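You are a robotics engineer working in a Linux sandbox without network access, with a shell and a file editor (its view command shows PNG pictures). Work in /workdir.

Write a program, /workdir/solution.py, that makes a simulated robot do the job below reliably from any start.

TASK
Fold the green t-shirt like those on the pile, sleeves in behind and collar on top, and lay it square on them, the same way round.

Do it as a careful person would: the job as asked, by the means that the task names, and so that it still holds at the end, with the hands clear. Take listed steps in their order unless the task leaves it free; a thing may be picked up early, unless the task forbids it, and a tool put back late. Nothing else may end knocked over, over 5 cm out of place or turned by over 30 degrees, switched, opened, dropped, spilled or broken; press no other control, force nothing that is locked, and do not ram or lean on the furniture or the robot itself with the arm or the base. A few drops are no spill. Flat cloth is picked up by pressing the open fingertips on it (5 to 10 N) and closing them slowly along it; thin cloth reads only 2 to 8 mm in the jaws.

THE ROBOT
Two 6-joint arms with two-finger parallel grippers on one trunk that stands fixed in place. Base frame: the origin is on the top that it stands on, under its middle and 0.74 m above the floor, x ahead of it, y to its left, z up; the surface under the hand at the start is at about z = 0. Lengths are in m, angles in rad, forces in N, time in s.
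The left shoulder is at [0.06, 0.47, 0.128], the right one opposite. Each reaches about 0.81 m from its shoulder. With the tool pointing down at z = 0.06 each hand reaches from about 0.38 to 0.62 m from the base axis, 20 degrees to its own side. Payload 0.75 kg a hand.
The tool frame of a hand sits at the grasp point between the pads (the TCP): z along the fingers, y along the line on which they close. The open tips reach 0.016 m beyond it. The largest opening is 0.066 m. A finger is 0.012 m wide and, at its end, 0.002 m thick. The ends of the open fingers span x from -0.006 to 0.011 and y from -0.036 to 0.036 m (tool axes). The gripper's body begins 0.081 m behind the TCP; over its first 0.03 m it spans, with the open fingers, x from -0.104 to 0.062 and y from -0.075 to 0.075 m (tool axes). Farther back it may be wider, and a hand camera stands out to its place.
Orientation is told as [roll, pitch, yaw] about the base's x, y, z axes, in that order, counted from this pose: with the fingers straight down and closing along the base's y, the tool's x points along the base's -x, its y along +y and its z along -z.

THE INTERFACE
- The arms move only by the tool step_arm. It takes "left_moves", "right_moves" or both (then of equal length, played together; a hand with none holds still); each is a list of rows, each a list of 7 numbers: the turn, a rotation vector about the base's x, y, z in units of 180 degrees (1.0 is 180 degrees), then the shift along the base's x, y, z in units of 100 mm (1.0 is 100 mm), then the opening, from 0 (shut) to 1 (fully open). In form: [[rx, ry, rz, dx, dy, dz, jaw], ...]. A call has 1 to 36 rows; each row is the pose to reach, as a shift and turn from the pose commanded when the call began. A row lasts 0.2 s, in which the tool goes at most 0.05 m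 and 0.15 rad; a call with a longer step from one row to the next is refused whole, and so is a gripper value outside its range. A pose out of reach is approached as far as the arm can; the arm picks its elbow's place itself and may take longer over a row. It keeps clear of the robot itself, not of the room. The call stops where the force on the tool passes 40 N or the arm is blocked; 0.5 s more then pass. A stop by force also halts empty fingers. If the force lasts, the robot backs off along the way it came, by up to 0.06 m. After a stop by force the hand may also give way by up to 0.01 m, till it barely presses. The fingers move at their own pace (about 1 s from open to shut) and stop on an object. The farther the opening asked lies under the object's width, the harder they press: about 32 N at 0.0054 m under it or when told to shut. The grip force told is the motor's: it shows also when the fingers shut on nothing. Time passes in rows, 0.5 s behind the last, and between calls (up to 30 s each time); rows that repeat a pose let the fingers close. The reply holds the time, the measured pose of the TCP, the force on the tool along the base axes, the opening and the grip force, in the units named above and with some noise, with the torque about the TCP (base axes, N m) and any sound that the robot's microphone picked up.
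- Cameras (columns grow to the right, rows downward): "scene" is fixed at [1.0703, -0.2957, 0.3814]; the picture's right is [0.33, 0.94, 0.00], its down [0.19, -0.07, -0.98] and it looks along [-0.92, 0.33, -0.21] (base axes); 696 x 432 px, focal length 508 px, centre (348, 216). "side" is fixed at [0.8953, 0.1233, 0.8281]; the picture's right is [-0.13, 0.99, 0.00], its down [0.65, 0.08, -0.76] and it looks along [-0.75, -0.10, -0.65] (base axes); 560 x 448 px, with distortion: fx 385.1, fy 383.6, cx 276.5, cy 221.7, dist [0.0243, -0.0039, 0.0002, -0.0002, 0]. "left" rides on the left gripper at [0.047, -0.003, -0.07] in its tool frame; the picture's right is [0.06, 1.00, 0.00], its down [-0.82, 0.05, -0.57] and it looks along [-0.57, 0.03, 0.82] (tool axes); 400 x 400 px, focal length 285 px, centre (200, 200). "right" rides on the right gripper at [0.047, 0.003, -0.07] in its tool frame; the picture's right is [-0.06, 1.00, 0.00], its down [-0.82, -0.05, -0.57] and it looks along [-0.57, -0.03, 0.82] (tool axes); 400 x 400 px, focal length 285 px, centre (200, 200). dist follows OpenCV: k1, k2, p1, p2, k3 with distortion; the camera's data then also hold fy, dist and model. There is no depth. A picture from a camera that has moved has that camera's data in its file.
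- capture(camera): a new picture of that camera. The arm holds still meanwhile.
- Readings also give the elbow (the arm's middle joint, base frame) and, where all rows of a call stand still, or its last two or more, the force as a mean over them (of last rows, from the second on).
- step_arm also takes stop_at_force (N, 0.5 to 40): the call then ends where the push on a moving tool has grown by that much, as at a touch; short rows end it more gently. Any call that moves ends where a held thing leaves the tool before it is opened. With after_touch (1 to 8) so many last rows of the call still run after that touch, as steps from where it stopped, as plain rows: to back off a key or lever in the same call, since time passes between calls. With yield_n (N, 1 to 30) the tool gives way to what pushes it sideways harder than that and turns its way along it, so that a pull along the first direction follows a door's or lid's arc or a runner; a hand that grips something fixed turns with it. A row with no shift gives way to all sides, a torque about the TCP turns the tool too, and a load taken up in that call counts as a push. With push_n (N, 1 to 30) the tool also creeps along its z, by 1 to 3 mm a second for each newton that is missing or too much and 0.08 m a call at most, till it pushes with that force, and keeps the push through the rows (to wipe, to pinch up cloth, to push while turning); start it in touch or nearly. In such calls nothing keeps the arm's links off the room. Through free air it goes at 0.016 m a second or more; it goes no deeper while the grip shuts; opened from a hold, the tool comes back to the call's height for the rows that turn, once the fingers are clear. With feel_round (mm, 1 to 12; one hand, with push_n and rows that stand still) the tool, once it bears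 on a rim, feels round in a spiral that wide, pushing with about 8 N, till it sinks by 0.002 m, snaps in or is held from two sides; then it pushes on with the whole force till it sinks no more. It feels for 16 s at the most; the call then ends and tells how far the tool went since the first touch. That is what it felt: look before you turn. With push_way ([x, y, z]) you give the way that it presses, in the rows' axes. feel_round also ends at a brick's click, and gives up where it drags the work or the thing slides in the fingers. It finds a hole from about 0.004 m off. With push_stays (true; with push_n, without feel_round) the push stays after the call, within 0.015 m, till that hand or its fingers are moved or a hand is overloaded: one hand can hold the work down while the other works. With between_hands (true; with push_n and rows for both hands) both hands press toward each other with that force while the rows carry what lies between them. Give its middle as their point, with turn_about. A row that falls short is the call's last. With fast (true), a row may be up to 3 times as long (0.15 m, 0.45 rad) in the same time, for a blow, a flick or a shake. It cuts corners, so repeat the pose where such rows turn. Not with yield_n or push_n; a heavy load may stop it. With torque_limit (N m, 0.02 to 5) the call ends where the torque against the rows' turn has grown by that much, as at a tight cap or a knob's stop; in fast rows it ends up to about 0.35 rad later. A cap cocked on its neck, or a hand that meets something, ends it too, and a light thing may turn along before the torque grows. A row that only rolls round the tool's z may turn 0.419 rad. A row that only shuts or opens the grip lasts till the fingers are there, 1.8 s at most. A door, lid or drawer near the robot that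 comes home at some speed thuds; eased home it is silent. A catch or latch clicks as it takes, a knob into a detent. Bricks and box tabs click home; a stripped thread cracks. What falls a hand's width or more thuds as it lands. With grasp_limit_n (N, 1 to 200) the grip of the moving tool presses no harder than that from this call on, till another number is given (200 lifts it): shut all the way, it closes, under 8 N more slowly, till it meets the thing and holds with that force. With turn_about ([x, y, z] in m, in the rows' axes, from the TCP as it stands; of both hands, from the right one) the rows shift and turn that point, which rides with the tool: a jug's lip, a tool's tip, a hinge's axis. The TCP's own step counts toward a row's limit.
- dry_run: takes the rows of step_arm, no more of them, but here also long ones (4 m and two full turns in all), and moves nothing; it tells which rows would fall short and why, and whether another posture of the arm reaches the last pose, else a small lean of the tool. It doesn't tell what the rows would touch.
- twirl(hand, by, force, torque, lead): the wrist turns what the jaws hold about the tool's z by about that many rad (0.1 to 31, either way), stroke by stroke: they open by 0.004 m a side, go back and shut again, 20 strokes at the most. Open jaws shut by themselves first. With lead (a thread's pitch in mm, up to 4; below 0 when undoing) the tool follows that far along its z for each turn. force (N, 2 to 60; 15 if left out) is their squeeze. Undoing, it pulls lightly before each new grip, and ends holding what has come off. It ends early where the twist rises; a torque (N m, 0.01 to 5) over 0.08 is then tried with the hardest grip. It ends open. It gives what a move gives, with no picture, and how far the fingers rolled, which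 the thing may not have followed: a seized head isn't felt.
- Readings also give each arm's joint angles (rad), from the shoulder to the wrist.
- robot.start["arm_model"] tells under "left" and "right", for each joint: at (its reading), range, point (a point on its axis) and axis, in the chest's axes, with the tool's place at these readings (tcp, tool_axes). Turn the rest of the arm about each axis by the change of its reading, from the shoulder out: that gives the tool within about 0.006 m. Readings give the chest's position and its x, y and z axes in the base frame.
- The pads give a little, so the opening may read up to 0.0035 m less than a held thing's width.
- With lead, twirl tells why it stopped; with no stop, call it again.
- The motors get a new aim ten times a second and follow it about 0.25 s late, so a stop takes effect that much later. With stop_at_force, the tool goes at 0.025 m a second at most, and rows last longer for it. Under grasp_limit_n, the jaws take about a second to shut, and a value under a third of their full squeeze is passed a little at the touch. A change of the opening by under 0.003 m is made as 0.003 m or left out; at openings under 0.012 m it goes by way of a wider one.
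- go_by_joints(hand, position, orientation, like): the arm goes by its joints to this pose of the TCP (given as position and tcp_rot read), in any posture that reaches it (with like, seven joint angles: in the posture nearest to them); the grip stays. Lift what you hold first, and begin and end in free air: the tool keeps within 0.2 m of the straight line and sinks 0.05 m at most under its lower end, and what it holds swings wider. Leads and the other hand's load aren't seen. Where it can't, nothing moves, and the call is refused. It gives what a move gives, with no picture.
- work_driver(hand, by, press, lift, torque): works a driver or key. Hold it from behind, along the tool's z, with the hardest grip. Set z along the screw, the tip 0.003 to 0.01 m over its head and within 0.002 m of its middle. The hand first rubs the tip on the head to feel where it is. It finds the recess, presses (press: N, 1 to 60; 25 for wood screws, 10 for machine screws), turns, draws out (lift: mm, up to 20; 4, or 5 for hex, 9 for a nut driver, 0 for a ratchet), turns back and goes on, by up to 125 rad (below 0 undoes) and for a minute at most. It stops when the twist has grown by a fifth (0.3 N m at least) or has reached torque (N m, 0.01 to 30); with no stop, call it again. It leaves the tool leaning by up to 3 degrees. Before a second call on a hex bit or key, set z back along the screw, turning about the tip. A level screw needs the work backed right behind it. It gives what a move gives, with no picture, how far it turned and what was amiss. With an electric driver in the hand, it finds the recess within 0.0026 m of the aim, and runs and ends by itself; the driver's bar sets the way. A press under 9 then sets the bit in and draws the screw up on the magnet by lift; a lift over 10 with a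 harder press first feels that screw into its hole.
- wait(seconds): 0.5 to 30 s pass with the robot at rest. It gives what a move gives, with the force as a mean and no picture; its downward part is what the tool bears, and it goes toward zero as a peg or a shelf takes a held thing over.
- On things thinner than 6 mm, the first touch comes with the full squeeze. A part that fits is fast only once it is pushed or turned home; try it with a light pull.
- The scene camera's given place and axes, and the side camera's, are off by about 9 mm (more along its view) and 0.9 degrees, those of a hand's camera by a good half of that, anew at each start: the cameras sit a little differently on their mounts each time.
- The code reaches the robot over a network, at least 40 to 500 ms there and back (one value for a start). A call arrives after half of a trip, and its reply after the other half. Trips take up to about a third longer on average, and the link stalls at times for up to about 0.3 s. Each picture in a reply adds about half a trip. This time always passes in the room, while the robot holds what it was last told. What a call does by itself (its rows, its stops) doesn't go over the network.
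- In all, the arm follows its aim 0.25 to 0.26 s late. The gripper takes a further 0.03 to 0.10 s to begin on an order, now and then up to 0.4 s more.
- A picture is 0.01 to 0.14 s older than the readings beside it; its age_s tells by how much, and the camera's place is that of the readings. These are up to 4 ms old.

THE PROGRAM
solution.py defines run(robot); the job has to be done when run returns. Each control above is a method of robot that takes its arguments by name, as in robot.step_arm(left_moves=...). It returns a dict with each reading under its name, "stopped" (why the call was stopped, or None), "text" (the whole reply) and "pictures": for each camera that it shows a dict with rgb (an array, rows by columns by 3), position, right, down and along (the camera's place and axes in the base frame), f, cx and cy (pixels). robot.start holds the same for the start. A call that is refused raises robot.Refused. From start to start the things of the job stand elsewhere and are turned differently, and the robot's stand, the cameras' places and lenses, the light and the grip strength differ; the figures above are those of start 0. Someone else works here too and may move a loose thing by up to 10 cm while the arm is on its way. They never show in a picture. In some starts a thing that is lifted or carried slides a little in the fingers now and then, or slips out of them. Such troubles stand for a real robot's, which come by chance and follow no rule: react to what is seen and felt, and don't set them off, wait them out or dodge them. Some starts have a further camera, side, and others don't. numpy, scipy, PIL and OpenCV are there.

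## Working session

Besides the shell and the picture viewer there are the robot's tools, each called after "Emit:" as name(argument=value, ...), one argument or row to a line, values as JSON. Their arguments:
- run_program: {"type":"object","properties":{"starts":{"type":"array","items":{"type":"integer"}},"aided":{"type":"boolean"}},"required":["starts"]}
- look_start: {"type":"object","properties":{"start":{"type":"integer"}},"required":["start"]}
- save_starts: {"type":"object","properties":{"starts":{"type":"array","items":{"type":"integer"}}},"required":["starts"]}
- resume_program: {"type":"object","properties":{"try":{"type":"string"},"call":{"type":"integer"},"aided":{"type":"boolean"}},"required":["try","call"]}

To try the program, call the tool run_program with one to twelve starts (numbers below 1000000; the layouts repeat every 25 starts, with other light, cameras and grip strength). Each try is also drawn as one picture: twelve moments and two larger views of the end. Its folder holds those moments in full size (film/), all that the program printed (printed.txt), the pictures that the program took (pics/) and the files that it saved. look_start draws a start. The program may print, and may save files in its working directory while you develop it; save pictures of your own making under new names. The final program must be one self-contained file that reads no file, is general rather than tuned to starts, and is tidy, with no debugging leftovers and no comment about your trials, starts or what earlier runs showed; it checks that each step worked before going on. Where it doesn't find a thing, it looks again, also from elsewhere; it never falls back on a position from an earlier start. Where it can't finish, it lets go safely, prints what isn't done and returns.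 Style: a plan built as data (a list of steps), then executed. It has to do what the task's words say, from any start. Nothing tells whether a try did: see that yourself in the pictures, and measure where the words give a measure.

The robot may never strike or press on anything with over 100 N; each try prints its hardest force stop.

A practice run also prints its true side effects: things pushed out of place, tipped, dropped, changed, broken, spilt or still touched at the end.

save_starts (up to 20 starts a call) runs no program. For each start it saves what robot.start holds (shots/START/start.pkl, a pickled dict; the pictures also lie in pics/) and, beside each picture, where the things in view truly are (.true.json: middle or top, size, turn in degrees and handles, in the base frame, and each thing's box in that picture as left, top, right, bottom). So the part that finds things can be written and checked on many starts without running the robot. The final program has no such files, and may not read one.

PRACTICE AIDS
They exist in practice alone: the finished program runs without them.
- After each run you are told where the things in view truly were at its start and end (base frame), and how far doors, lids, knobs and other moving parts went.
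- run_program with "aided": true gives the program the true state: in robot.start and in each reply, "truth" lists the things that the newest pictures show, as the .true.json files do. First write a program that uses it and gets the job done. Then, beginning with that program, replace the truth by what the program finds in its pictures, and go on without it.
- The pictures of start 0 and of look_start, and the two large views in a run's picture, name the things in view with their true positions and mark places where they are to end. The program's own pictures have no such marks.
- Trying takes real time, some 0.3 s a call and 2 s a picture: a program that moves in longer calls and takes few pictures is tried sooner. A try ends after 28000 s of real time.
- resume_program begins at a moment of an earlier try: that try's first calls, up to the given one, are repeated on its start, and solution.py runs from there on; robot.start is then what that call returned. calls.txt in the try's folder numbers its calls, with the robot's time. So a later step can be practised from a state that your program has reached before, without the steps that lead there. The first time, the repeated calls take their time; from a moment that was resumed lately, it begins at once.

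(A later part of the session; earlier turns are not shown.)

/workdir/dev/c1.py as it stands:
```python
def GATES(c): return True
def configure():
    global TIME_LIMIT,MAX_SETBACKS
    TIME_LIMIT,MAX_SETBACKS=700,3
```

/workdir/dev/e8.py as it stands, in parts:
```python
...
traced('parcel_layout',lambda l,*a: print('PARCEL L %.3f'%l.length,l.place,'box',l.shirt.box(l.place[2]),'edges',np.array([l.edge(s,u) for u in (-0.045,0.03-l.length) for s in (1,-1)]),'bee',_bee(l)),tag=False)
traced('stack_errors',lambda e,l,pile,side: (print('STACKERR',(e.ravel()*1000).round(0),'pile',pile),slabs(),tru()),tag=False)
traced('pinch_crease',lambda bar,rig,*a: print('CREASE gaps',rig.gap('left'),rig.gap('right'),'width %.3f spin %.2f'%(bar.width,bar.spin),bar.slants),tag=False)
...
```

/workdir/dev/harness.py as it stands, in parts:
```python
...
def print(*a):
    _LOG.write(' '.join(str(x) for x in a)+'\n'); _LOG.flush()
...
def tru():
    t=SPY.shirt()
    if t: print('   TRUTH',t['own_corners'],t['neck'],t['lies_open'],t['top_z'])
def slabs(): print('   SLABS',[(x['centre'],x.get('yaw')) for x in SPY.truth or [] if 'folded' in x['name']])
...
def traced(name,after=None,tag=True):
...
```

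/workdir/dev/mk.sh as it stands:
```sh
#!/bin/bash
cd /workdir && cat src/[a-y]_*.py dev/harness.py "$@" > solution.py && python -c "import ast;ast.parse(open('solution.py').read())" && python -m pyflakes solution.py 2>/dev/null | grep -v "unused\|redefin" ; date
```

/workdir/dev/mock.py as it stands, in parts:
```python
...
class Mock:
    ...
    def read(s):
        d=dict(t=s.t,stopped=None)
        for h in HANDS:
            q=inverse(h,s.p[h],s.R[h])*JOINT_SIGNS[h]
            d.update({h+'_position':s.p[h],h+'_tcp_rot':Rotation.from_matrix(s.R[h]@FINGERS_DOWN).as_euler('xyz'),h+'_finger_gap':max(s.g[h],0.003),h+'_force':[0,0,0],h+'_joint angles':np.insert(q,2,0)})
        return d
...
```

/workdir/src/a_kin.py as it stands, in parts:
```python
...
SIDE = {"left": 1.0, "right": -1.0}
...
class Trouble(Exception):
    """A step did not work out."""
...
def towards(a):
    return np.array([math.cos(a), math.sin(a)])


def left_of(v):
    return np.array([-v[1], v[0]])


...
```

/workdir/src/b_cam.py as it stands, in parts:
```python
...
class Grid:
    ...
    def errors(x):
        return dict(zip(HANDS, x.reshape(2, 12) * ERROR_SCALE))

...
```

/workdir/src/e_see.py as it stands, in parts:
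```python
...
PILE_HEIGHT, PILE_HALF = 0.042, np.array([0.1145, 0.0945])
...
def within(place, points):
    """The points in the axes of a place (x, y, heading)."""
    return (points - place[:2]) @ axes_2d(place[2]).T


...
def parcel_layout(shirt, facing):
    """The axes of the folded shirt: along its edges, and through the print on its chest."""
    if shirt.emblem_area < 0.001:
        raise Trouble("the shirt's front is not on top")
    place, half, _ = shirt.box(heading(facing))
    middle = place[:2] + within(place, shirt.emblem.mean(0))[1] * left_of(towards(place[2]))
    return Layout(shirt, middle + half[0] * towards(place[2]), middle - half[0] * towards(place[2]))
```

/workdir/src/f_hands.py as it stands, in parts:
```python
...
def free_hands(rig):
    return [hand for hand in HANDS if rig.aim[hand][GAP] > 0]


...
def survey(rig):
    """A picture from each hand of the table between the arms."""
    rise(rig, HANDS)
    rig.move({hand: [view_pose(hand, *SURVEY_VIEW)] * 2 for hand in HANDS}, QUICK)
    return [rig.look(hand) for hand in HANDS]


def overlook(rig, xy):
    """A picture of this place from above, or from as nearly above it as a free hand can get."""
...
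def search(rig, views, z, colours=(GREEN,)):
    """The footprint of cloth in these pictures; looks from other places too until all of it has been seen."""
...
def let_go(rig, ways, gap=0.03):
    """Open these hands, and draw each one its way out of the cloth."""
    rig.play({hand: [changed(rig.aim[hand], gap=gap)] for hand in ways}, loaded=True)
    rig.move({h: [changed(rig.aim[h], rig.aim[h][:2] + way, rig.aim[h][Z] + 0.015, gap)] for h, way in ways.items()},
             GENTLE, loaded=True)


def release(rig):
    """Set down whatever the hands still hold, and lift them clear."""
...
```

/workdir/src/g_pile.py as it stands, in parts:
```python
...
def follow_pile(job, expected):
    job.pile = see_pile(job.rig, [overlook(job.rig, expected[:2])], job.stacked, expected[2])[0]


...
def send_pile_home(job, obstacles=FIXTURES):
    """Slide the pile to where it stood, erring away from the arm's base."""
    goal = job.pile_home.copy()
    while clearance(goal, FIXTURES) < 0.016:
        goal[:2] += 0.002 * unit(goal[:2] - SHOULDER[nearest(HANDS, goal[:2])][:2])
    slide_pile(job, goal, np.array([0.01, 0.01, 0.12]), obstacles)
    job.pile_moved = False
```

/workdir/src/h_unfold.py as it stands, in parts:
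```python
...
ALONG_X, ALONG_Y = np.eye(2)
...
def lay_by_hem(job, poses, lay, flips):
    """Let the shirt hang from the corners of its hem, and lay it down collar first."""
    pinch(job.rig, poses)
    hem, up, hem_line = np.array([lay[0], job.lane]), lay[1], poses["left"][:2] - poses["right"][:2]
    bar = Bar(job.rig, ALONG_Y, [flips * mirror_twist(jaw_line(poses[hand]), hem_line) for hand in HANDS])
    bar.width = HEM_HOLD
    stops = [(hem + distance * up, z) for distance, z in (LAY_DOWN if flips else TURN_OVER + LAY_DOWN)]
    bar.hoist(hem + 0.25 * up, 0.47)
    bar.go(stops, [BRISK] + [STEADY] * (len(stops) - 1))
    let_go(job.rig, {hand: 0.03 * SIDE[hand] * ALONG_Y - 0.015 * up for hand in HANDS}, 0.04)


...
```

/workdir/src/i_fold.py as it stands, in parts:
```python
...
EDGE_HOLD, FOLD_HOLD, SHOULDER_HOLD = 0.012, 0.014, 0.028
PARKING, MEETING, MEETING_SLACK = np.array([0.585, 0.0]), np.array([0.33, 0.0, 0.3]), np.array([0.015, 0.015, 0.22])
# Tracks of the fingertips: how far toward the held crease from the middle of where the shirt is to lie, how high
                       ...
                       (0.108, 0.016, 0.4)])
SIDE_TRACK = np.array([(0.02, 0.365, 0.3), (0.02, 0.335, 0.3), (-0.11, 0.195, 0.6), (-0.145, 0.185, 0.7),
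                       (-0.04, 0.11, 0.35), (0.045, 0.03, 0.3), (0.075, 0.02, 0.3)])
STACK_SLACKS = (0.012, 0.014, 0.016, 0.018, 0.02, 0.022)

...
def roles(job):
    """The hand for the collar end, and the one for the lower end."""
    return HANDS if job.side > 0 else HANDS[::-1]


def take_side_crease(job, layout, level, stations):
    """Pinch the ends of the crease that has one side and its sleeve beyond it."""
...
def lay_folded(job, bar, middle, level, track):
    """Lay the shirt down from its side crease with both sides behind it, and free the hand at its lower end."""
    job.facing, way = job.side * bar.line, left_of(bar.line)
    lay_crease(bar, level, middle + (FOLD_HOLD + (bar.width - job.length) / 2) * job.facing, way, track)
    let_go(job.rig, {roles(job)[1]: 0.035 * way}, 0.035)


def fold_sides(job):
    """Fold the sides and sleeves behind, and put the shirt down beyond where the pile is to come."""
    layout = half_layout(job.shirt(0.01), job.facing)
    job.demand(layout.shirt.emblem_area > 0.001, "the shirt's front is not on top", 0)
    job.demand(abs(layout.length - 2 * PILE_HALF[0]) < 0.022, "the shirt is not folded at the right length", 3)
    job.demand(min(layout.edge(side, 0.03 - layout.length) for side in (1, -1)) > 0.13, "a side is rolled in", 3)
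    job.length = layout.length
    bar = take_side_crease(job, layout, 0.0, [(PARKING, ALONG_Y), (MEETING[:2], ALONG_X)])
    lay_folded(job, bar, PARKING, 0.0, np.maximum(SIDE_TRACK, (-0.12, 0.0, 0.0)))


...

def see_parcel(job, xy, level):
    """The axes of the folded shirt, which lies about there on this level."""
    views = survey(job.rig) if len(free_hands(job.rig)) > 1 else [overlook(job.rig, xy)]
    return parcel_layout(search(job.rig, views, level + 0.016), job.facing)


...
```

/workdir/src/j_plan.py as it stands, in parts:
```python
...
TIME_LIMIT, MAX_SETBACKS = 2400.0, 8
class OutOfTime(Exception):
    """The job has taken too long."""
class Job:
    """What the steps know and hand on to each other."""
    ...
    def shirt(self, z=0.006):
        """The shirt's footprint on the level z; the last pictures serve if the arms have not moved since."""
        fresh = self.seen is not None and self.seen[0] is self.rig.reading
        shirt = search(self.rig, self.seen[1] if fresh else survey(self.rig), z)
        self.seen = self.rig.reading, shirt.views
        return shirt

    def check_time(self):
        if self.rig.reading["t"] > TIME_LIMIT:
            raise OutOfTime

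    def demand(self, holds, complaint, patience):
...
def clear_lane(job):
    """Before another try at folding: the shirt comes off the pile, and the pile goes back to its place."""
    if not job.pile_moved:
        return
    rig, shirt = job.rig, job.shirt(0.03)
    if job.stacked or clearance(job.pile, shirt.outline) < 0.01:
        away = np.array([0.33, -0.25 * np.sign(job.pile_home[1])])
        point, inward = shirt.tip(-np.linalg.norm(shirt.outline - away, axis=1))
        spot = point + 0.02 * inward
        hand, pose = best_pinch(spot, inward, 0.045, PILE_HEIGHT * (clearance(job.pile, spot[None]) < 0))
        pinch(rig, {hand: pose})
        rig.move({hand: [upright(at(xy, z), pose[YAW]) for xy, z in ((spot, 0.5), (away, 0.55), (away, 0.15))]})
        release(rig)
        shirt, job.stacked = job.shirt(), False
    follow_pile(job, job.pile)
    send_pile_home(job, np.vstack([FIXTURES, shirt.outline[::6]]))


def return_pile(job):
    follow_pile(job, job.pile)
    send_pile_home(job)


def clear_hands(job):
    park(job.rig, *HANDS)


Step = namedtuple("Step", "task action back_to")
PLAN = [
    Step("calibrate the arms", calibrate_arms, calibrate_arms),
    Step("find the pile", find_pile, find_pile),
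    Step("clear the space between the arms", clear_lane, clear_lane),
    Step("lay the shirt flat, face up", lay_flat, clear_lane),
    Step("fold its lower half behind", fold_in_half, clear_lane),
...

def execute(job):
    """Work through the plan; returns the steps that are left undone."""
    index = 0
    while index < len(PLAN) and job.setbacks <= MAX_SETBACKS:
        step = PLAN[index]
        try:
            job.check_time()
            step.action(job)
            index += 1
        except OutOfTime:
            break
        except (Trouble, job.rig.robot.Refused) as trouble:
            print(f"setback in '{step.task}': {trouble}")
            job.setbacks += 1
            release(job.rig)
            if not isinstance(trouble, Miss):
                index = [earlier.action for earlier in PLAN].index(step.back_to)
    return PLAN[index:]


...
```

```bash
cd /workdir; python - <<'E'
s=open('src/i_fold.py').read()
s=s.replace("np.array([0.585, 0.0])","np.array([0.592, 0.0])").replace("(-0.12, 0.0, 0.0)","(-0.113, 0.0, 0.0)")
s=s.replace("""SIDE_TRACK = np.array([(0.02, 0.365, 0.3), (0.02, 0.335, 0.3), (-0.11, 0.195, 0.6), (-0.145, 0.185, 0.7),
                       (-0.04, 0.11, 0.35), (0.045, 0.03, 0.3), (0.075, 0.02, 0.3)])
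STACK_SLACKS = (0.012, 0.014, 0.016, 0.018, 0.02, 0.022)""","""SIDE_TRACK = np.array([(0.036, 0.365, 0.3), (0.036, 0.335, 0.3), (-0.094, 0.195, 0.6), (-0.129, 0.185, 0.7),
                       (-0.03, 0.11, 0.35), (0.051, 0.03, 0.3), (0.081, 0.02, 0.3)])
# How far off the pile's edges the shirt may lie after the first lay, the second and so on; and at the very end.
STACK_SLACKS, FINAL_SLACK = (0.013, 0.015, 0.017, 0.019, 0.02, 0.021, 0.022), 0.022""")
a=s.index("def see_parcel")
s=s[:a]+'''def see_parcel(job):
    """The axes of the folded shirt, where it is parked or on the pile."""
    xy, level = (job.pile[:2], PILE_HEIGHT) if job.stacked else (PARKING - (0.05, 0.0), 0.0)
    views = survey(job.rig) if len(free_hands(job.rig)) > 1 else [overlook(job.rig, xy)]
    return parcel_layout(search(job.rig, views, level + 0.016), job.facing)


def stack_errors(job, layout):
    """How far the shirt reaches beyond the pile's edges: rows for the collar end, the lower end, the side of the held
    crease and the other side; each near both of its corners, but for the one that a holding hand hides."""
    u, v = within(job.pile, layout.shirt.outline).T * [[1], [job.side]]
    ends = [[(sign * u[np.abs(v - v.mean() - spot) < 0.008]).max(initial=0.0) - PILE_HALF[0] for spot in (0.05, -0.05)]
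            for sign in (1, -1)]
    sides = [[(sign * v[np.abs(u - u.mean() - spot) < 0.008]).max(initial=0.0) - PILE_HALF[1] for spot in (0.07, -0.07)]
             for sign in (1, -1)]
    if len(free_hands(job.rig)) < 2:
        ends[0][0], sides[0][0] = ends[0][1], sides[0][1]
    return np.array(ends + sides)


def lies_square(job, layout, slack):
    """Whether edges and size are the pile's, the print is in the middle and nothing sticks out."""
    errors, (u, v) = stack_errors(job, layout), within(job.pile, layout.shirt.emblem.mean(0))
    sizes = errors.reshape(2, 4).sum(1) / 2
    beyond = (np.abs(within(job.pile, layout.shirt.outline)) - PILE_HALF).max()
    return max(np.abs(errors).max(), np.abs(sizes).max() - 0.003, abs(v), beyond - 0.003) < slack and u < 0


def stack(job):
    """Lay the shirt on the pile, and lay it anew, allowing for how it came to lie, until it lies square."""
    up = towards(job.pile[2])
    middle, track, layout = job.pile[:2].copy(), SIDE_TRACK.copy(), see_parcel(job)
    for slack in STACK_SLACKS:
        job.check_time()
        free = free_hands(job.rig)
        try:
            bar = take_side_crease(job, layout, PILE_HEIGHT * job.stacked, [(job.pile[:2], job.side * up)])
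        except Miss:
            let_go(job.rig, {hand: np.zeros(2) for hand in free})
            layout = see_parcel(job)
            continue
        lay_folded(job, bar, middle, PILE_HEIGHT, track)
        job.stacked = True
        layout = see_parcel(job)
        collar, lower, held, far = np.clip(stack_errors(job, layout).mean(1), -0.02, 0.02)
        middle -= 0.3 * (collar - lower) * up
        track[:, 0] += 0.6 * np.r_[[2 * far + held] * 4, [-held] * 3]
        if lies_square(job, layout, slack):
            let_go(job.rig, {roles(job)[0]: 0.035 * job.side * left_of(up)}, 0.035)
            layout = see_parcel(job)
            if lies_square(job, layout, FINAL_SLACK):
                return
    raise Trouble("the shirt does not lie square on the pile")
'''
open('src/i_fold.py','w').write(s)
s=open('src/h_unfold.py').read()
s=s.replace("0.03 * SIDE[hand] * ALONG_Y - 0.015 * up for","0.025 * SIDE[hand] * ALONG_Y - 0.035 * up for")
open('src/h_unfold.py','w').write(s)
s=open('dev/e8.py').read()
s=s.replace("lambda e,l,pile,side: (print('STACKERR',(e.ravel()*1000).round(0),'pile',pile),slabs(),tru()),tag=False)","lambda e,job,l: None,tag=False)\ntraced('lies_square',lambda r,job,l,slack: (print('STACKERR',r,slack,(_se(job,l).ravel()*1000).round(0),'bee',within(job.pile,l.shirt.emblem.mean(0)),'beyond %.3f'%(np.abs(within(job.pile,l.shirt.outline))-PILE_HALF).max(),'pile',job.pile),slabs(),tru()),tag=False)")
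s=s.replace("traced('stack_errors',lambda e,job,l: None,tag=False)","_se=stack_errors")
open('dev/e8.py','w').write(s)
E
grep -n "lies_square\|_se" dev/e8.py | cut -c1-120
```

```text
11:_se=stack_errors
12:traced('lies_square',lambda r,job,l,slack: (print('STACKERR',r,slack,(_se(job,l).ravel()*1000).round(0),'bee',within(
```

```bash
cd /workdir; python - <<'E'
s=open('src/j_plan.py').read()
a=s.index("def execute(job):")
s=s[:a]+'''# What is done before giving up, so that nothing is left held or out of place.
WIND_UP = [let_all_go, return_pile, clear_hands]


def attempt(job, action):
    """Do one action; returns what went wrong, if anything."""
    try:
        action(job)
    except (Trouble, OutOfTime, job.rig.robot.Refused) as trouble:
        return trouble
    return None


def execute(job):
    """Work through the plan, going back as it says after a setback; returns the steps that are left undone."""
    index = 0
    while index < len(PLAN) and job.setbacks <= MAX_SETBACKS:
        step = PLAN[index]
        trouble = attempt(job, step.action)
        if trouble is None:
            index += 1
            continue
        print(f"setback in '{step.task}': {trouble}")
        if isinstance(trouble, OutOfTime):
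            break
        job.setbacks += 1
        attempt(job, let_all_go)
        if not isinstance(trouble, Miss):
            index = [earlier.action for earlier in PLAN].index(step.back_to)
    return PLAN[index:]


def run(robot):
    job = Job(robot)
    undone = execute(job)
    if undone:
        for action in WIND_UP:
            attempt(job, action)
    for step in undone:
        print("not done:", step.task)
'''
s=s.replace('''def return_pile(job):
    follow_pile(job, job.pile)
    send_pile_home(job)
''','''def return_pile(job):
    if job.pile_moved:
        follow_pile(job, job.pile)
        send_pile_home(job)


def let_all_go(job):
    release(job.rig)
''')
s=s.replace("            raise OutOfTime\n",'            raise OutOfTime("the time is up")\n')
s=s.replace("]\n\n\n# What is done","]\n# What is done")
s=s.replace('''    if not job.pile_moved:
        return
    rig, shirt''','''    if not job.pile_moved:
        return
    job.check_time()
    rig, shirt''')
open('src/j_plan.py','w').write(s)
E
sed -i 's/TIME_LIMIT,MAX_SETBACKS=700,3/TIME_LIMIT,MAX_SETBACKS=720,3/' dev/c1.py
dev/mk.sh dev/e8.py dev/c1.py; python dev/mockrun.py 1 | tail; grep -v "^  #\|off(mm\|SLABS" tmp/log.txt | tail -42 | cut -c1-200
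```

```text
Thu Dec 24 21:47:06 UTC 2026
>> lies_square 0.017
STACKERR False 0.017 [ -1.  -1.  -6.  -1.  22.  22. -13. -18.] bee [-0.028  0.018] beyond 0.023 pile [ 0.316 -0.014  0.126]
>> pinch_crease 0.042 0.048
CREASE gaps 0.003 0.003 width 0.187 spin 0.26 {'left': np.float64(0.15), 'right': np.float64(0.15)}
>> parcel_layout [0.992 0.126]
PARCEL L 0.225 [0.428 0.012 0.082] box (array([0.316, 0.003, 0.082]), array([0.113, 0.096]), np.float64(0.0012067716677997137)) edges [0.097 0.095 0.096 0.096] bee [-0.142  0.   ]
>> lies_square 0.019
STACKERR False 0.019 [ -1.  -1.  -6.  -1.  22.  22. -13. -18.] bee [-0.028  0.018] beyond 0.023 pile [ 0.316 -0.014  0.126]
>> pinch_crease 0.042 0.048
CREASE gaps 0.003 0.003 width 0.196 spin 0.31 {'left': np.float64(0.15), 'right': np.float64(0.15)}
>> parcel_layout [0.992 0.126]
PARCEL L 0.225 [0.428 0.012 0.082] box (array([0.316, 0.003, 0.082]), array([0.113, 0.096]), np.float64(0.0012067716677997137)) edges [0.097 0.095 0.096 0.096] bee [-0.142  0.   ]
>> lies_square 0.02
STACKERR False 0.02 [ -1.  -1.  -6.  -1.  22.  22. -13. -18.] bee [-0.028  0.018] beyond 0.023 pile [ 0.316 -0.014  0.126]
>> pinch_crease 0.042 0.048
CREASE gaps 0.003 0.003 width 0.207 spin 0.35 {'left': np.float64(0.15), 'right': np.float64(0.15)}
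>> parcel_layout [0.992 0.126]
PARCEL L 0.225 [0.428 0.012 0.082] box (array([0.316, 0.003, 0.082]), array([0.113, 0.096]), np.float64(0.0012067716677997137)) edges [0.097 0.095 0.096 0.096] bee [-0.142  0.   ]
>> lies_square 0.021
STACKERR False 0.021 [ -1.  -1.  -6.  -1.  22.  22. -13. -18.] bee [-0.028  0.018] beyond 0.023 pile [ 0.316 -0.014  0.126]
>> pinch_crease 0.042 0.048
CREASE gaps 0.003 0.003 width 0.222 spin 0.39 {'left': np.float64(0.0), 'right': np.float64(0.0)}
>> parcel_layout [0.992 0.126]
PARCEL L 0.225 [0.428 0.012 0.082] box (array([0.316, 0.003, 0.082]), array([0.113, 0.096]), np.float64(0.0012067716677997137)) edges [0.097 0.095 0.096 0.096] bee [-0.142  0.   ]
>> lies_square 0.022
STACKERR True 0.022 [ -1.  -1.  -6.  -1.  22.  22. -13. -18.] bee [-0.028  0.018] beyond 0.023 pile [ 0.316 -0.014  0.126]
>> parcel_layout [0.992 0.126]
PARCEL L 0.225 [0.428 0.012 0.082] box (array([0.316, 0.003, 0.082]), array([0.113, 0.096]), np.float64(0.0012067716677997137)) edges [0.097 0.095 0.096 0.096] bee [-0.142  0.   ]
>> lies_square 0.022
STACKERR True 0.022 [  2.  -1.  -6.  -1.  17.  22. -13. -18.] bee [-0.028  0.018] beyond 0.023 pile [ 0.316 -0.014  0.126]
>> return_pile
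>> see_pile True 0.12590658503988658
SEEN [ 0.316 -0.014  0.126] area 0.0433
>> shove left [-0.058 -0.998]
PUSH left lean 0.54 [0.308 0.124] [ 0.339 -0.142]
>> see_pile True -0.05809341496011344
SEEN [ 0.323 -0.244 -0.093] area 0.0433
>> shove right [ 0.002 -1.   ]
PUSH right lean 0.35 [ 0.335 -0.11 ] [ 0.305 -0.278]
>> see_pile True 0.0019568375516656918
SEEN [ 0.306 -0.378  0.037] area 0.0434
END 363.09999999999997 3.1501352787017822
```

Emit:
run_program(
  starts=[100,104,102,107,106,113,103,114,109,115,111,118],
  aided=true,
)

```text
start 100: the program ran to its end; ended at 749 s after 339 calls; force stops 2, the hardest at 40 N; side effects: none; picture: runs/026_start100/film.png
truly, at the start (base frame, m): green t-shirt middle [0.274, -0.116, 0.029], its own corners (two of the hem, then the upper outer ends) [[0.322, -0.105, 0.001], [0.274, -0.103, 0.001], [0.22, -0.038, 0.002], [0.294, -0.217, 0.005]], the middle of its top edge [0.223, -0.139, 0.002], 22% lying open
truly, at the end (base frame, m): green t-shirt middle [0.198, -0.061, 0.014], its own corners (two of the hem, then the upper outer ends) [[0.215, 0.125, 0.004], [0.222, 0.13, 0.006], [0.165, -0.063, 0.001], [0.168, -0.102, 0.001]], the middle of its top edge [0.194, -0.241, 0.023], 35% lying open; folded t-shirt middle [0.317, 0.488, 0.031], turned 90.0 degrees; folded t-shirt middle [0.318, 0.486, 0.01], turned 91.0 degrees

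start 104: the program ran to its end; ended at 789 s after 313 calls; force stops 1, the hardest at 40 N; side effects: none; picture: runs/026_start104/film.png
truly, at the start (base frame, m): green t-shirt middle [0.434, -0.159, 0.029], its own corners (two of the hem, then the upper outer ends) [[0.481, -0.144, 0.001], [0.433, -0.147, 0.001], [0.374, -0.087, 0.002], [0.464, -0.258, 0.005]], the middle of its top edge [0.385, -0.187, 0.002], 22% lying open
truly, at the end (base frame, m): green t-shirt middle [0.417, 0.45, 0.053], its own corners (two of the hem, then the upper outer ends) [[0.55, 0.455, 0.018], [0.47, 0.464, 0.045], [0.304, 0.432, 0.044], [0.432, 0.383, 0.001]], the middle of its top edge [0.27, 0.491, 0.034], 32% lying open; folded t-shirt middle [0.416, 0.491, 0.031], turned 85.0 degrees; folded t-shirt middle [0.414, 0.49, 0.01], turned 85.0 degrees

start 102: the program ran to its end; ended at 501 s after 239 calls; force stops 1, the hardest at 40 N; side effects: none; picture: runs/026_start102/film.png
truly, at the start (base frame, m): green t-shirt middle [0.357, 0.249, 0.029], its own corners (two of the hem, then the upper outer ends) [[0.307, 0.249, 0.001], [0.354, 0.237, 0.001], [0.391, 0.161, 0.002], [0.36, 0.352, 0.005]], the middle of its top edge [0.412, 0.26, 0.002], 21% lying open; folded t-shirt middle [0.293, -0.383, 0.031], turned -89.0 degrees; folded t-shirt middle [0.291, -0.38, 0.01], turned -91.0 degrees
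truly, at the end (base frame, m): green t-shirt middle [0.313, -0.365, 0.053], its own corners (two of the hem, then the upper outer ends) [[0.4, -0.343, 0.043], [0.363, -0.36, 0.043], [0.321, -0.362, 0.043], [0.368, -0.4, 0.05]], the middle of its top edge [0.432, -0.367, 0.044], 30% lying open; folded t-shirt middle [0.341, -0.368, 0.031], turned -83.0 degrees; folded t-shirt middle [0.341, -0.362, 0.01], turned -89.0 degrees

start 107: the program ran to its end; ended at 769 s after 366 calls; force stops 0; side effects: none; picture: runs/026_start107/film.png
truly, at the start (base frame, m): green t-shirt middle [0.401, 0.183, 0.029], its own corners (two of the hem, then the upper outer ends) [[0.352, 0.193, 0.001], [0.395, 0.171, 0.001], [0.416, 0.089, 0.002], [0.426, 0.283, 0.005]], the middle of its top edge [0.457, 0.182, 0.002], 22% lying open
truly, at the end (base frame, m): green t-shirt middle [0.263, 0.049, 0.008], its own corners (two of the hem, then the upper outer ends) [[0.292, 0.249, 0.002], [0.361, 0.02, 0.002], [0.192, -0.213, 0.015], [0.378, 0.198, 0.003]], the middle of its top edge [0.364, -0.034, 0.006], 54% lying open; folded t-shirt middle [0.347, -0.434, 0.031], turned -91.0 degrees; folded t-shirt middle [0.347, -0.439, 0.01], turned -91.0 degrees

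start 106: the program ran to its end; ended at 475 s after 176 calls; force stops 0; side effects: none; picture: runs/026_start106/film.png
truly, at the start (base frame, m): green t-shirt middle [0.179, -0.01, 0.029], its own corners (two of the hem, then the upper outer ends) [[0.219, -0.04, 0.001], [0.188, -0.002, 0.001], [0.202, 0.081, 0.002], [0.116, -0.092, 0.005]], the middle of its top edge [0.127, 0.013, 0.002], 22% lying open; folded t-shirt middle [0.559, 0.407, 0.031], turned 46.0 degrees; folded t-shirt middle [0.557, 0.404, 0.01], turned 44.0 degrees
truly, at the end (base frame, m): green t-shirt middle [0.574, 0.009, 0.015], its own corners (two of the hem, then the upper outer ends) [[0.52, -0.037, 0.004], [0.541, -0.065, 0.007], [0.609, 0.001, 0.013], [0.597, -0.029, 0.001]], the middle of its top edge [0.599, -0.123, 0.009], 27% lying open; folded t-shirt middle [0.567, 0.39, 0.031], turned 51.0 degrees; folded t-shirt middle [0.563, 0.39, 0.01], turned 51.0 degrees

start 113: the program ran to its end; ended at 401 s after 188 calls; force stops 0; side effects: none; picture: runs/026_start113/film.png
truly, at the start (base frame, m): green t-shirt middle [0.167, 0.055, 0.029], its own corners (two of the hem, then the upper outer ends) [[0.134, 0.018, 0.001], [0.174, 0.044, 0.001], [0.256, 0.022, 0.002], [0.092, 0.126, 0.005]], the middle of its top edge [0.195, 0.103, 0.002], 22% lying open; folded t-shirt middle [0.549, -0.417, 0.031], turned -44.0 degrees; folded t-shirt middle [0.545, -0.416, 0.01], turned -46.0 degrees
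truly, at the end (base frame, m): green t-shirt middle [0.552, -0.431, 0.054], its own corners (two of the hem, then the upper outer ends) [[0.59, -0.323, 0.043], [0.557, -0.39, 0.043], [0.545, -0.411, 0.044], [0.613, -0.428, 0.059]], the middle of its top edge [0.64, -0.34, 0.044], 30% lying open; folded t-shirt middle [0.549, -0.411, 0.031], turned -45.0 degrees; folded t-shirt middle [0.551, -0.417, 0.01], turned -46.0 degrees

start 103: the program ran to its end; ended at 800 s after 367 calls; force stops 1, the hardest at 40 N; side effects: none; picture: runs/026_start103/film.png
truly, at the start (base frame, m): green t-shirt middle [0.324, -0.153, 0.029], its own corners (two of the hem, then the upper outer ends) [[0.372, -0.141, 0.001], [0.324, -0.14, 0.001], [0.27, -0.075, 0.002], [0.345, -0.254, 0.005]], the middle of its top edge [0.273, -0.176, 0.002], 21% lying open; folded t-shirt middle [0.307, 0.483, 0.031], turned 91.0 degrees; folded t-shirt middle [0.309, 0.48, 0.01], turned 89.0 degrees
truly, at the end (base frame, m): green t-shirt middle [0.257, -0.051, 0.013], its own corners (two of the hem, then the upper outer ends) [[0.173, 0.187, 0.012], [0.414, 0.026, 0.013], [0.186, -0.207, 0.004], [0.346, -0.053, 0.017]], the middle of its top edge [0.265, -0.183, 0.011], 46% lying open; folded t-shirt middle [0.295, 0.484, 0.031], turned 86.0 degrees; folded t-shirt middle [0.295, 0.489, 0.01], turned 84.0 degrees

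start 114: the program ran to its end; ended at 941 s after 496 calls; force stops 7, the hardest at 40 N; side effects: none; picture: runs/026_start114/film.png
truly, at the start (base frame, m): green t-shirt middle [0.278, 0.267, 0.029], its own corners (two of the hem, then the upper outer ends) [[0.238, 0.239, 0.001], [0.283, 0.255, 0.001], [0.357, 0.214, 0.002], [0.222, 0.353, 0.005]], the middle of its top edge [0.317, 0.307, 0.002], 22% lying open; folded t-shirt middle [0.293, -0.383, 0.031], turned -89.0 degrees; folded t-shirt middle [0.291, -0.38, 0.01], turned -91.0 degrees
truly, at the end (base frame, m): green t-shirt middle [0.595, -0.014, 0.014], its own corners (two of the hem, then the upper outer ends) [[0.531, 0.061, 0.007], [0.597, 0.021, 0.01], [0.585, 0.018, 0.001], [0.612, 0.025, 0.018]], the middle of its top edge [0.599, 0.105, 0.002], 30% lying open; folded t-shirt middle [0.313, -0.382, 0.031], turned -87.0 degrees; folded t-shirt middle [0.313, -0.353, 0.01], turned -73.0 degrees

start 109: the program ran to its end; ended at 699 s after 251 calls; force stops 0; side effects: none; picture: runs/026_start109/film.png
truly, at the start (base frame, m): green t-shirt middle [0.13, -0.055, 0.029], its own corners (two of the hem, then the upper outer ends) [[0.179, -0.063, 0.001], [0.135, -0.043, 0.001], [0.111, 0.038, 0.002], [0.11, -0.156, 0.005]], the middle of its top edge [0.074, -0.056, 0.002], 21% lying open; folded t-shirt middle [0.559, 0.407, 0.031], turned 46.0 degrees; folded t-shirt middle [0.557, 0.404, 0.01], turned 44.0 degrees
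truly, at the end (base frame, m): green t-shirt middle [0.552, 0.41, 0.053], its own corners (two of the hem, then the upper outer ends) [[0.507, 0.437, 0.049], [0.513, 0.506, 0.051], [0.511, 0.414, 0.06], [0.562, 0.425, 0.042]], the middle of its top edge [0.466, 0.501, 0.043], 32% lying open; folded t-shirt middle [0.54, 0.426, 0.031], turned 44.0 degrees; folded t-shirt middle [0.533, 0.43, 0.01], turned 45.0 degrees

start 115: the program ran to its end; ended at 814 s after 315 calls; force stops 1, the hardest at 40 N; side effects: none; picture: runs/026_start115/film.png
truly, at the start (base frame, m): green t-shirt middle [0.184, 0.008, 0.029], its own corners (two of the hem, then the upper outer ends) [[0.151, -0.03, 0.001], [0.191, -0.002, 0.001], [0.273, -0.023, 0.002], [0.107, 0.078, 0.005]], the middle of its top edge [0.212, 0.057, 0.002], 22% lying open
truly, at the end (base frame, m): green t-shirt middle [0.565, -0.41, 0.056], its own corners (two of the hem, then the upper outer ends) [[0.625, -0.3, 0.043], [0.548, -0.393, 0.043], [0.543, -0.448, 0.045], [0.644, -0.375, 0.053]], the middle of its top edge [0.659, -0.335, 0.043], 28% lying open; folded t-shirt middle [0.571, -0.398, 0.031], turned -50.0 degrees; folded t-shirt middle [0.572, -0.401, 0.01], turned -51.0 degrees

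start 111: the program ran to its end; ended at 756 s after 349 calls; force stops 1, the hardest at 40 N; side effects: none; picture: runs/026_start111/film.png
truly, at the start (base frame, m): green t-shirt middle [0.411, -0.096, 0.029], its own corners (two of the hem, then the upper outer ends) [[0.458, -0.08, 0.001], [0.41, -0.084, 0.001], [0.35, -0.024, 0.002], [0.442, -0.195, 0.005]], the middle of its top edge [0.363, -0.125, 0.002], 21% lying open
truly, at the end (base frame, m): green t-shirt middle [0.392, 0.017, 0.011], its own corners (two of the hem, then the upper outer ends) [[0.611, -0.067, 0.004], [0.602, 0.078, 0.002], [0.343, 0.09, 0.001], [0.26, -0.036, 0.021]], the middle of its top edge [0.25, 0.03, 0.004], 66% lying open; folded t-shirt middle [0.405, 0.483, 0.031], turned 87.0 degrees; folded t-shirt middle [0.4, 0.485, 0.01], turned 89.0 degrees

start 118: the program ran to its end; ended at 770 s after 332 calls; force stops 2, the hardest at 40 N; side effects: none; picture: runs/026_start118/film.png
truly, at the start (base frame, m): green t-shirt middle [0.39, 0.235, 0.029], its own corners (two of the hem, then the upper outer ends) [[0.342, 0.221, 0.001], [0.391, 0.223, 0.001], [0.449, 0.161, 0.002], [0.363, 0.335, 0.005]], the middle of its top edge [0.439, 0.262, 0.002], 21% lying open; folded t-shirt middle [0.343, -0.433, 0.031], turned -89.0 degrees; folded t-shirt middle [0.341, -0.43, 0.01], turned -91.0 degrees
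truly, at the end (base frame, m): green t-shirt middle [0.307, 0.24, 0.035], its own corners (two of the hem, then the upper outer ends) [[0.322, 0.298, 0.002], [0.272, 0.23, 0.002], [0.361, 0.229, 0.001], [0.323, 0.274, 0.037]], the middle of its top edge [0.393, 0.21, 0.003], 16% lying open; folded t-shirt middle [0.353, -0.432, 0.031], turned -87.0 degrees; folded t-shirt middle [0.355, -0.43, 0.01], turned -88.0 degrees
```

```bash
cd /workdir; cat > dev/brief.sh <<'E'
#!/bin/bash
# run number, starts
r=$1; shift
for s in "$@"; do echo "=== $s"; grep "^SHIRT\|^setback\|^not done\|^STACKERR\|^CREASE\|^HALF\|^END\|^CRASH\|^!!\|^DEMAND\|^>> spread\|^HEMLAY\|^>> fold\|^>> fetch\|^>> stack\|^>> return\|^SEEN\|^PUSH\|TEXT\|^NOTE" runs/0${r}_start$s/log.txt | sed 's/np.float64//g; s/ hem \[[^]]*\]//; s/ pile \[.*//; s/{.left.*//' | awk '$0!=p{print} {p=$0}' | cut -c1-170; done
E
chmod +x dev/brief.sh; dev/brief.sh 26 102 113 109 115 106
```

```text
=== 102
SEEN [ 0.288 -0.378  0.004] area 0.0355
SHIRT #46 t=66.1 area 0.033 bee 0.0001 misfit 0.350 L 0.147 up 0.37 edges [0.113 0.135 0.    0.    0.    0.   ] open False face 0
>> spread_by_ends 2
SHIRT #111 t=204.5 area 0.071 bee 0.0000 misfit 0.195 L 0.145 up 2.99 edges [0.139 0.167 0.    0.    0.    0.   ] open False face 0
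>> spread_again
SHIRT #128 t=242.1 area 0.092 bee 0.0000 misfit 0.055 L 0.269 up -3.01 edges [0.15  0.15  0.144 0.149 0.    0.   ] open False face 0
HEMLAY (0.145, array([1., 0.])) True
SHIRT #139 t=273.8 area 0.105 bee 0.0032 misfit 0.088 L 0.387 up 0.01 edges [0.222 0.118 0.157 0.125 0.148 0.136] open False face 1
HEMLAY (0.145, array([1., 0.])) False
SHIRT #151 t=303.6 area 0.124 bee 0.0032 misfit 0.032 L 0.392 up 0.01 edges [0.189 0.175 0.156 0.156 0.157 0.15 ] open True face 1
>> fold_in_half
SHIRT #151 t=303.6 area 0.124 bee 0.0032 misfit 0.032 L 0.392 up 0.01 edges [0.189 0.175 0.156 0.156 0.157 0.15 ] open True face 1
CREASE gaps 0.003 0.0035 width 0.288 spin -0.01 
>> fold_sides
SHIRT #162 t=332.6 area 0.072 bee 0.0033 misfit 0.144 L 0.218 up 0.03 edges [0.203 0.183 0.144 0.148 0.    0.   ] open False face 1
HALF L 0.223 [ 0.415 -0.03   0.026] edges [0.161 0.161 0.203 0.189] top [-0.02  -0.015] bee [-0.147  0.001]
CREASE gaps 0.0046 0.0057 width 0.152 spin 1.56 
>> fetch_pile
SEEN [ 0.287 -0.381  0.056] area 0.0360
      TEXT ['stopped in row 16 (right hand): the force on the tool passed its limit at 40 N (the readings are from after the stop); the commanded pose is now the m']
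PUSH right lean 0.34 [ 0.284 -0.516] [ 0.276 -0.198]
SEEN [ 0.283 -0.214 -0.072] area 0.0354
PUSH right lean 0.35 [ 0.264 -0.348] [ 0.273 -0.171]
SEEN [ 0.306 -0.073 -0.114] area 0.0357
PUSH right lean 0.34 [ 0.31 -0.21] [ 0.344 -0.084]
SEEN [0.315 0.014 0.117] area 0.0357
>> stack
CREASE gaps 0.0041 0.0055 width 0.155 spin -1.43 
STACKERR False 0.013 [-17. -17.   2.  20.  11.  11.   4.  -7.] bee [-0.044  0.016] beyond 0.023
CREASE gaps 0.0041 0.0057 width 0.152 spin 0.12 
STACKERR True 0.015 [-8. -8. -5. 13. -1. -1.  6.  4.] bee [-0.035  0.01 ] beyond 0.016
STACKERR True 0.022 [ -3. -12.  -7.  13.  -7.  -2.   7.   5.] bee [-0.037  0.006] beyond 0.016
>> return_pile
SEEN [0.309 0.007 0.065] area 0.0415
PUSH left lean 0.35 [0.3   0.141] [ 0.317 -0.123]
SEEN [ 0.324 -0.215  0.012] area 0.0415
PUSH right lean 0.35 [ 0.329 -0.08 ] [ 0.313 -0.265]
SEEN [ 0.321 -0.362 -0.022] area 0.0417
END 501.4 3511.7447402477264
=== 113
SEEN [ 0.539 -0.425  0.796] area 0.0366
SHIRT #46 t=66.9 area 0.031 bee 0.0009 misfit 0.373 L 0.150 up 1.51 edges [0.089 0.141 0.    0.    0.    0.   ] open False face -1
>> spread_by_ends 2
SHIRT #86 t=147.6 area 0.073 bee 0.0002 misfit 0.061 L 0.260 up -2.18 edges [0.13  0.125 0.137 0.161 0.    0.   ] open False face 0
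HEMLAY (0.145, array([1., 0.])) True
SHIRT #97 t=180.2 area 0.105 bee 0.0029 misfit 0.090 L 0.382 up -0.03 edges [0.18  0.16  0.15  0.132 0.145 0.133] open True face 1
>> fold_in_half
SHIRT #97 t=180.2 area 0.105 bee 0.0029 misfit 0.090 L 0.382 up -0.03 edges [0.18  0.16  0.15  0.132 0.145 0.133] open True face 1
CREASE gaps 0.0022 0.003 width 0.257 spin 0.05 
>> fold_sides
SHIRT #108 t=210.0 area 0.072 bee 0.0031 misfit 0.153 L 0.230 up -2.58 edges [0.169 0.165 0.07  0.147 0.    0.   ] open False face 1
HALF L 0.228 [ 0.423 -0.05  -0.048] edges [0.149 0.148 0.193 0.219] top [-0.03  -0.019] bee [-0.154  0.006]
CREASE gaps 0.006 0.0045 width 0.155 spin 1.62 
>> fetch_pile
SEEN [ 0.542 -0.427  0.813] area 0.0362
PUSH right lean 0.05 [ 0.621 -0.533] [ 0.514 -0.442]
SEEN [ 0.464 -0.345  0.721] area 0.0365
PUSH right lean 0.28 [ 0.538 -0.46 ] [ 0.305 -0.116]
SEEN [ 0.333 -0.013  0.1  ] area 0.0368
>> stack
CREASE gaps 0.005 0.0035 width 0.166 spin -1.48 
STACKERR False 0.013 [-4. -4.  5. 16.  6.  6. 14.  2.] bee [-0.047  0.016] beyond 0.017
CREASE gaps 0.005 0.0047 width 0.167 spin 0.03 
STACKERR False 0.015 [-6. -6.  1. 23. 11. 11.  2.  2.] bee [-0.046  0.021] beyond 0.023
CREASE gaps 0.0045 0.0045 width 0.167 spin 0.11 
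STACKERR True 0.017 [ 4.  4. -7.  8. -5. -5. -3.  4.] bee [-0.038  0.013] beyond 0.010
STACKERR True 0.022 [ 7.  6. -9.  6. -3. -6. -4.  5.] bee [-0.036  0.013] beyond 0.010
>> return_pile
SEEN [ 0.334 -0.018  0.065] area 0.0422
PUSH left lean 0.50 [0.302 0.118] [ 0.328 -0.159]
SEEN [ 0.403 -0.235  0.426] area 0.0419
PUSH right lean 0.32 [ 0.329 -0.121] [ 0.455 -0.373]
SEEN [ 0.552 -0.432  0.77 ] area 0.0416
END 400.8 2974.379984140396
=== 109
SEEN [0.551 0.407 2.378] area 0.0364
SHIRT #46 t=65.6 area 0.030 bee 0.0010 misfit 0.392 L 0.137 up -2.32 edges [0.093 0.1   0.    0.    0.    0.   ] open False face -1
>> spread_by_ends 2
SHIRT #87 t=146.8 area 0.088 bee 0.0027 misfit 0.179 L 0.246 up 2.76 edges [0.255 0.101 0.188 0.155 0.    0.   ] open False face 1
>> spread_again
SHIRT #102 t=179.3 area 0.084 bee 0.0013 misfit 0.055 L 0.250 up -3.03 edges [0.148 0.16  0.147 0.135 0.    0.   ] open False face -1
HEMLAY (0.145, array([1., 0.])) True
SHIRT #113 t=205.3 area 0.100 bee 0.0033 misfit 0.109 L 0.376 up 0.06 edges [0.195 0.115 0.153 0.127 0.148 0.126] open False face 1
HEMLAY (0.145, array([1., 0.])) False
SHIRT #125 t=234.0 area 0.123 bee 0.0035 misfit 0.032 L 0.388 up 0.10 edges [0.168 0.236 0.145 0.163 0.146 0.158] open True face 1
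>> fold_in_half
SHIRT #125 t=234.0 area 0.123 bee 0.0035 misfit 0.032 L 0.388 up 0.10 edges [0.168 0.236 0.145 0.163 0.146 0.158] open True face 1
CREASE gaps 0.0036 0.0036 width 0.285 spin -0.11 
>> fold_sides
SHIRT #136 t=263.4 area 0.073 bee 0.0036 misfit 0.151 L 0.219 up 0.05 edges [0.174 0.217 0.14  0.152 0.    0.   ] open False face 1
HALF L 0.226 [0.409 0.048 0.053] edges [0.161 0.158 0.178 0.212] top [-0.02  -0.022] bee [-0.153  0.006]
CREASE gaps 0.0043 0.0062 width 0.158 spin -1.62 
>> fetch_pile
SEEN [0.556 0.408 2.404] area 0.0360
PUSH left lean 0.05 [0.627 0.52 ] [0.579 0.473]
SEEN [0.538 0.373 2.545] area 0.0361
PUSH left lean 0.05 [0.63  0.468] [0.558 0.348]
SEEN [0.471 0.279 2.444] area 0.0362
!! fetch_pile Trouble('found no way to slide the pile')
setback in 'slide the pile between the arms': found no way to slide the pile
>> fetch_pile
SEEN [0.47  0.279 2.444] area 0.0361
PUSH left lean 0.30 [0.41  0.153] [0.572 0.358]
SEEN [0.547 0.437 2.96 ] area 0.0355
PUSH left lean 0.35 [0.512 0.306] [0.526 0.401]
SEEN [0.561 0.51  2.956] area 0.0355
PUSH left lean 0.05 [0.608 0.634] [0.589 0.495]
SEEN [0.536 0.401 2.863] area 0.0361
PUSH left lean 0.35 [0.465 0.281] [0.483 0.382]
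SEEN [0.561 0.452 2.651] area 0.0364
PUSH left lean 0.05 [0.613 0.572] [0.581 0.515]
SEEN [0.545 0.415 2.728] area 0.0362
PUSH left lean 0.04 [0.629 0.52 ] [0.538 0.312]
SEEN [0.435 0.27  2.304] area 0.0363
PUSH left lean 0.35 [0.528 0.367] [0.479 0.325]
SEEN [0.407 0.244 2.372] area 0.0363
PUSH left lean 0.23 [0.472 0.368] [0.267 0.096]
SEEN [0.331 0.002 3.32 ] area 0.0359
>> stack
CREASE gaps 0.0056 0.0048 width 0.175 spin -1.43 
STACKERR True 0.013 [ 1.  1. -2.  9.  3.  3.  1. 10.] bee [-0.037 -0.005] beyond 0.010
STACKERR True 0.022 [ 2. -2. -2.  9.  6.  4.  4. 10.] bee [-0.037 -0.006] beyond 0.010
>> return_pile
SEEN [ 0.336 -0.001  3.363] area 0.0441
PUSH right lean 0.36 [ 0.331 -0.142] [0.285 0.15 ]
SEEN [0.371 0.217 2.658] area 0.0437
PUSH left lean 0.34 [0.288 0.108] [0.463 0.359]
SEEN [0.539 0.422 2.378] area 0.0435
END 699.1 3530.044736146927
=== 115
SEEN [ 0.537 -0.416  0.806] area 0.0364
SHIRT #46 t=82.7 area 0.030 bee 0.0000 misfit 0.385 L 0.137 up 1.55 edges [0.082 0.141 0.    0.    0.    0.   ] open False face 0
>> spread_by_ends 2
SHIRT #88 t=181.8 area 0.075 bee 0.0000 misfit 0.162 L 0.220 up -2.18 edges [0.174 0.082 0.034 0.152 0.    0.   ] open False face 0
>> spread_again
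SHIRT #102 t=217.5 area 0.056 bee 0.0000 misfit 0.261 L 0.275 up -1.64 edges [0.061 0.105 0.125 0.114 0.    0.   ] open False face 0
>> spread_by_ends 1
SHIRT #129 t=281.6 area 0.060 bee 0.0010 misfit 0.286 L 0.212 up -2.18 edges [0.123 0.091 0.    0.115 0.    0.   ] open False face -1
>> spread_by_ends 1
SHIRT #156 t=349.1 area 0.108 bee 0.0000 misfit 0.134 L 0.400 up 1.77 edges [0.095 0.175 0.121 0.142 0.143 0.133] open False face -1
HEMLAY (0.59, array([-1., -0.])) True
SHIRT #167 t=380.5 area 0.089 bee 0.0025 misfit 0.089 L 0.252 up -1.62 edges [0.153 0.185 0.157 0.169 0.    0.   ] open False face 1
HEMLAY (0.145, array([1., 0.])) False
SHIRT #179 t=416.1 area 0.092 bee 0.0036 misfit 0.128 L 0.328 up -1.81 edges [0.166 0.113 0.089 0.152 0.151 0.164] open False face 1
HEMLAY (0.59, array([-1., -0.])) False
SHIRT #191 t=454.9 area 0.127 bee 0.0033 misfit 0.061 L 0.413 up 0.31 edges [0.153 0.237 0.145 0.166 0.143 0.163] open True face 1
>> fold_in_half
SHIRT #191 t=454.9 area 0.127 bee 0.0033 misfit 0.061 L 0.413 up 0.31 edges [0.153 0.237 0.145 0.166 0.143 0.163] open True face 1
CREASE gaps 0.0042 0.0038 width 0.286 spin -0.31 
>> fold_sides
SHIRT #202 t=487.5 area 0.074 bee 0.0035 misfit 0.183 L 0.216 up 0.03 edges [0.204 0.197 0.04  0.158 0.    0.   ] open False face 1
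HALF L 0.222 [ 0.414 -0.031  0.024] edges [0.157 0.163 0.195 0.203] top [-0.016 -0.026] bee [-0.144  0.   ]
CREASE gaps 0.0064 0.0042 width 0.156 spin 1.56 
>> fetch_pile
SEEN [ 0.542 -0.417  0.849] area 0.0358
PUSH right lean 0.05 [ 0.617 -0.53 ] [ 0.533 -0.47 ]
SEEN [ 0.491 -0.37   0.742] area 0.0360
PUSH right lean 0.33 [ 0.575 -0.476] [ 0.294 -0.113]
SEEN [ 0.276 -0.016  0.459] area 0.0358
PUSH right lean 0.35 [ 0.138 -0.086] [ 0.212 -0.06 ]
SEEN [0.306 0.003 0.509] area 0.0359
>> stack
CREASE gaps 0.0049 0.0042 width 0.154 spin -1.07 
STACKERR False 0.013 [-19. -19.  -1.  16.   2.   2.  -1. -21.] bee [-0.045  0.01 ] beyond 0.016
CREASE gaps 0.0046 0.0061 width 0.150 spin 0.00 
STACKERR False 0.015 [-27. -27.  -3.   7.   3.   3.   7.  12.] bee [-0.048  0.018] beyond 0.013
CREASE gaps 0.0044 0.0061 width 0.158 spin 0.02 
STACKERR False 0.017 [-16. -16. -15.  -0.   2.   2.   2.  27.] bee [-0.033  0.021] beyond 0.027
CREASE gaps 0.0044 0.0059 width 0.155 spin 0.02 
STACKERR False 0.019 [-16. -16. -14.  11.   1.   1.   1.   1.] bee [-0.033  0.021] beyond 0.011
CREASE gaps 0.0043 0.0057 width 0.159 spin 0.02 
STACKERR False 0.02 [ -8.  -8. -19.   0.  -1.  -1.  -4.  19.] bee [-0.028  0.027] beyond 0.021
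CREASE gaps 0.0042 0.0059 width 0.162 spin 0.03 
STACKERR False 0.021 [-10. -10. -15.   4.  -1.  -1. -14.   2.] bee [-0.026  0.031] beyond 0.018
setback in 'lay the shirt on the pile': the time is up
SEEN [0.307 0.005 0.509] area 0.0393
      TEXT ['stopped in row 10 (left hand): the force on the tool passed its limit at 40 N (the readings are from after the stop); the commanded pose is now the me']
PUSH left lean 0.35 [0.241 0.123] [ 0.37  -0.108]
SEEN [ 0.361 -0.089  0.509] area 0.0393
PUSH right lean 0.15 [0.3   0.028] [ 0.48  -0.343]
SEEN [ 0.566 -0.4    0.788] area 0.0395
not done: lay the shirt on the pile
not done: slide the pile back to its place
not done: take the hands clear
END 813.9 5343.964958429337
=== 106
SEEN [0.554 0.407 2.388] area 0.0364
SHIRT #46 t=58.8 area 0.030 bee 0.0001 misfit 0.391 L 0.132 up -3.03 edges [0.07  0.138 0.    0.    0.    0.   ] open False face 0
>> spread_by_ends 2
SHIRT #84 t=136.1 area 0.072 bee 0.0000 misfit 0.098 L 0.273 up -2.12 edges [0.091 0.088 0.149 0.159 0.    0.146] open False face 0
HEMLAY (0.145, array([1., 0.])) True
SHIRT #95 t=166.6 area 0.100 bee 0.0000 misfit 0.072 L 0.329 up 3.07 edges [0.133 0.143 0.14  0.15  0.147 0.148] open False face 0
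HEMLAY (0.145, array([1., 0.])) True
SHIRT #106 t=196.4 area 0.104 bee 0.0036 misfit 0.120 L 0.373 up 0.02 edges [0.145 0.189 0.131 0.149 0.13  0.138] open True face 1
>> fold_in_half
SHIRT #106 t=196.4 area 0.104 bee 0.0036 misfit 0.120 L 0.373 up 0.02 edges [0.145 0.189 0.131 0.149 0.13  0.138] open True face 1
CREASE gaps 0.004 0.0037 width 0.256 spin -0.02 
>> fold_sides
SHIRT #117 t=221.2 area 0.070 bee 0.0037 misfit 0.148 L 0.173 up -3.11 edges [0.205 0.155 0.069 0.037 0.    0.   ] open False face 1
HALF L 0.223 [0.415 0.029 0.048] edges [0.175 0.166 0.184 0.174] top [-0.01  -0.033] bee [-0.133  0.007]
CREASE gaps 0.007 0.007 width 0.149 spin -1.63 
>> fetch_pile
SEEN [0.556 0.406 2.405] area 0.0365
PUSH left lean 0.05 [0.627 0.518] [0.579 0.472]
SEEN [0.537 0.372 2.555] area 0.0367
PUSH left lean 0.05 [0.628 0.468] [0.579 0.383]
SEEN [0.5   0.308 2.526] area 0.0364
!! fetch_pile Trouble('found no way to slide the pile')
setback in 'slide the pile between the arms': found no way to slide the pile
>> fetch_pile
SEEN [0.499 0.309 2.509] area 0.0365
!! fetch_pile Trouble('found no way to slide the pile')
setback in 'slide the pile between the arms': found no way to slide the pile
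>> fetch_pile
SEEN [0.499 0.309 2.535] area 0.0364
!! fetch_pile Trouble('found no way to slide the pile')
setback in 'slide the pile between the arms': found no way to slide the pile
>> fetch_pile
SEEN [0.499 0.309 2.535] area 0.0363
!! fetch_pile Trouble('found no way to slide the pile')
setback in 'slide the pile between the arms': found no way to slide the pile
SEEN [0.499 0.309 2.509] area 0.0363
PUSH left lean 0.35 [0.417 0.201] [0.487 0.324]
SEEN [0.562 0.384 2.388] area 0.0372
PUSH left lean 0.05 [0.626 0.503] [0.574 0.458]
SEEN [0.54  0.351 2.524] area 0.0368
PUSH left lean 0.05 [0.624 0.451] [0.588 0.397]
SEEN [0.52  0.317 2.544] area 0.0366
PUSH left lean 0.35 [0.449 0.202] [0.512 0.312]
SEEN [0.563 0.39  2.476] area 0.0364
not done: slide the pile between the arms
not done: lay the shirt on the pile
not done: slide the pile back to its place
not done: take the hands clear
END 474.7 3153.3561227321625
```

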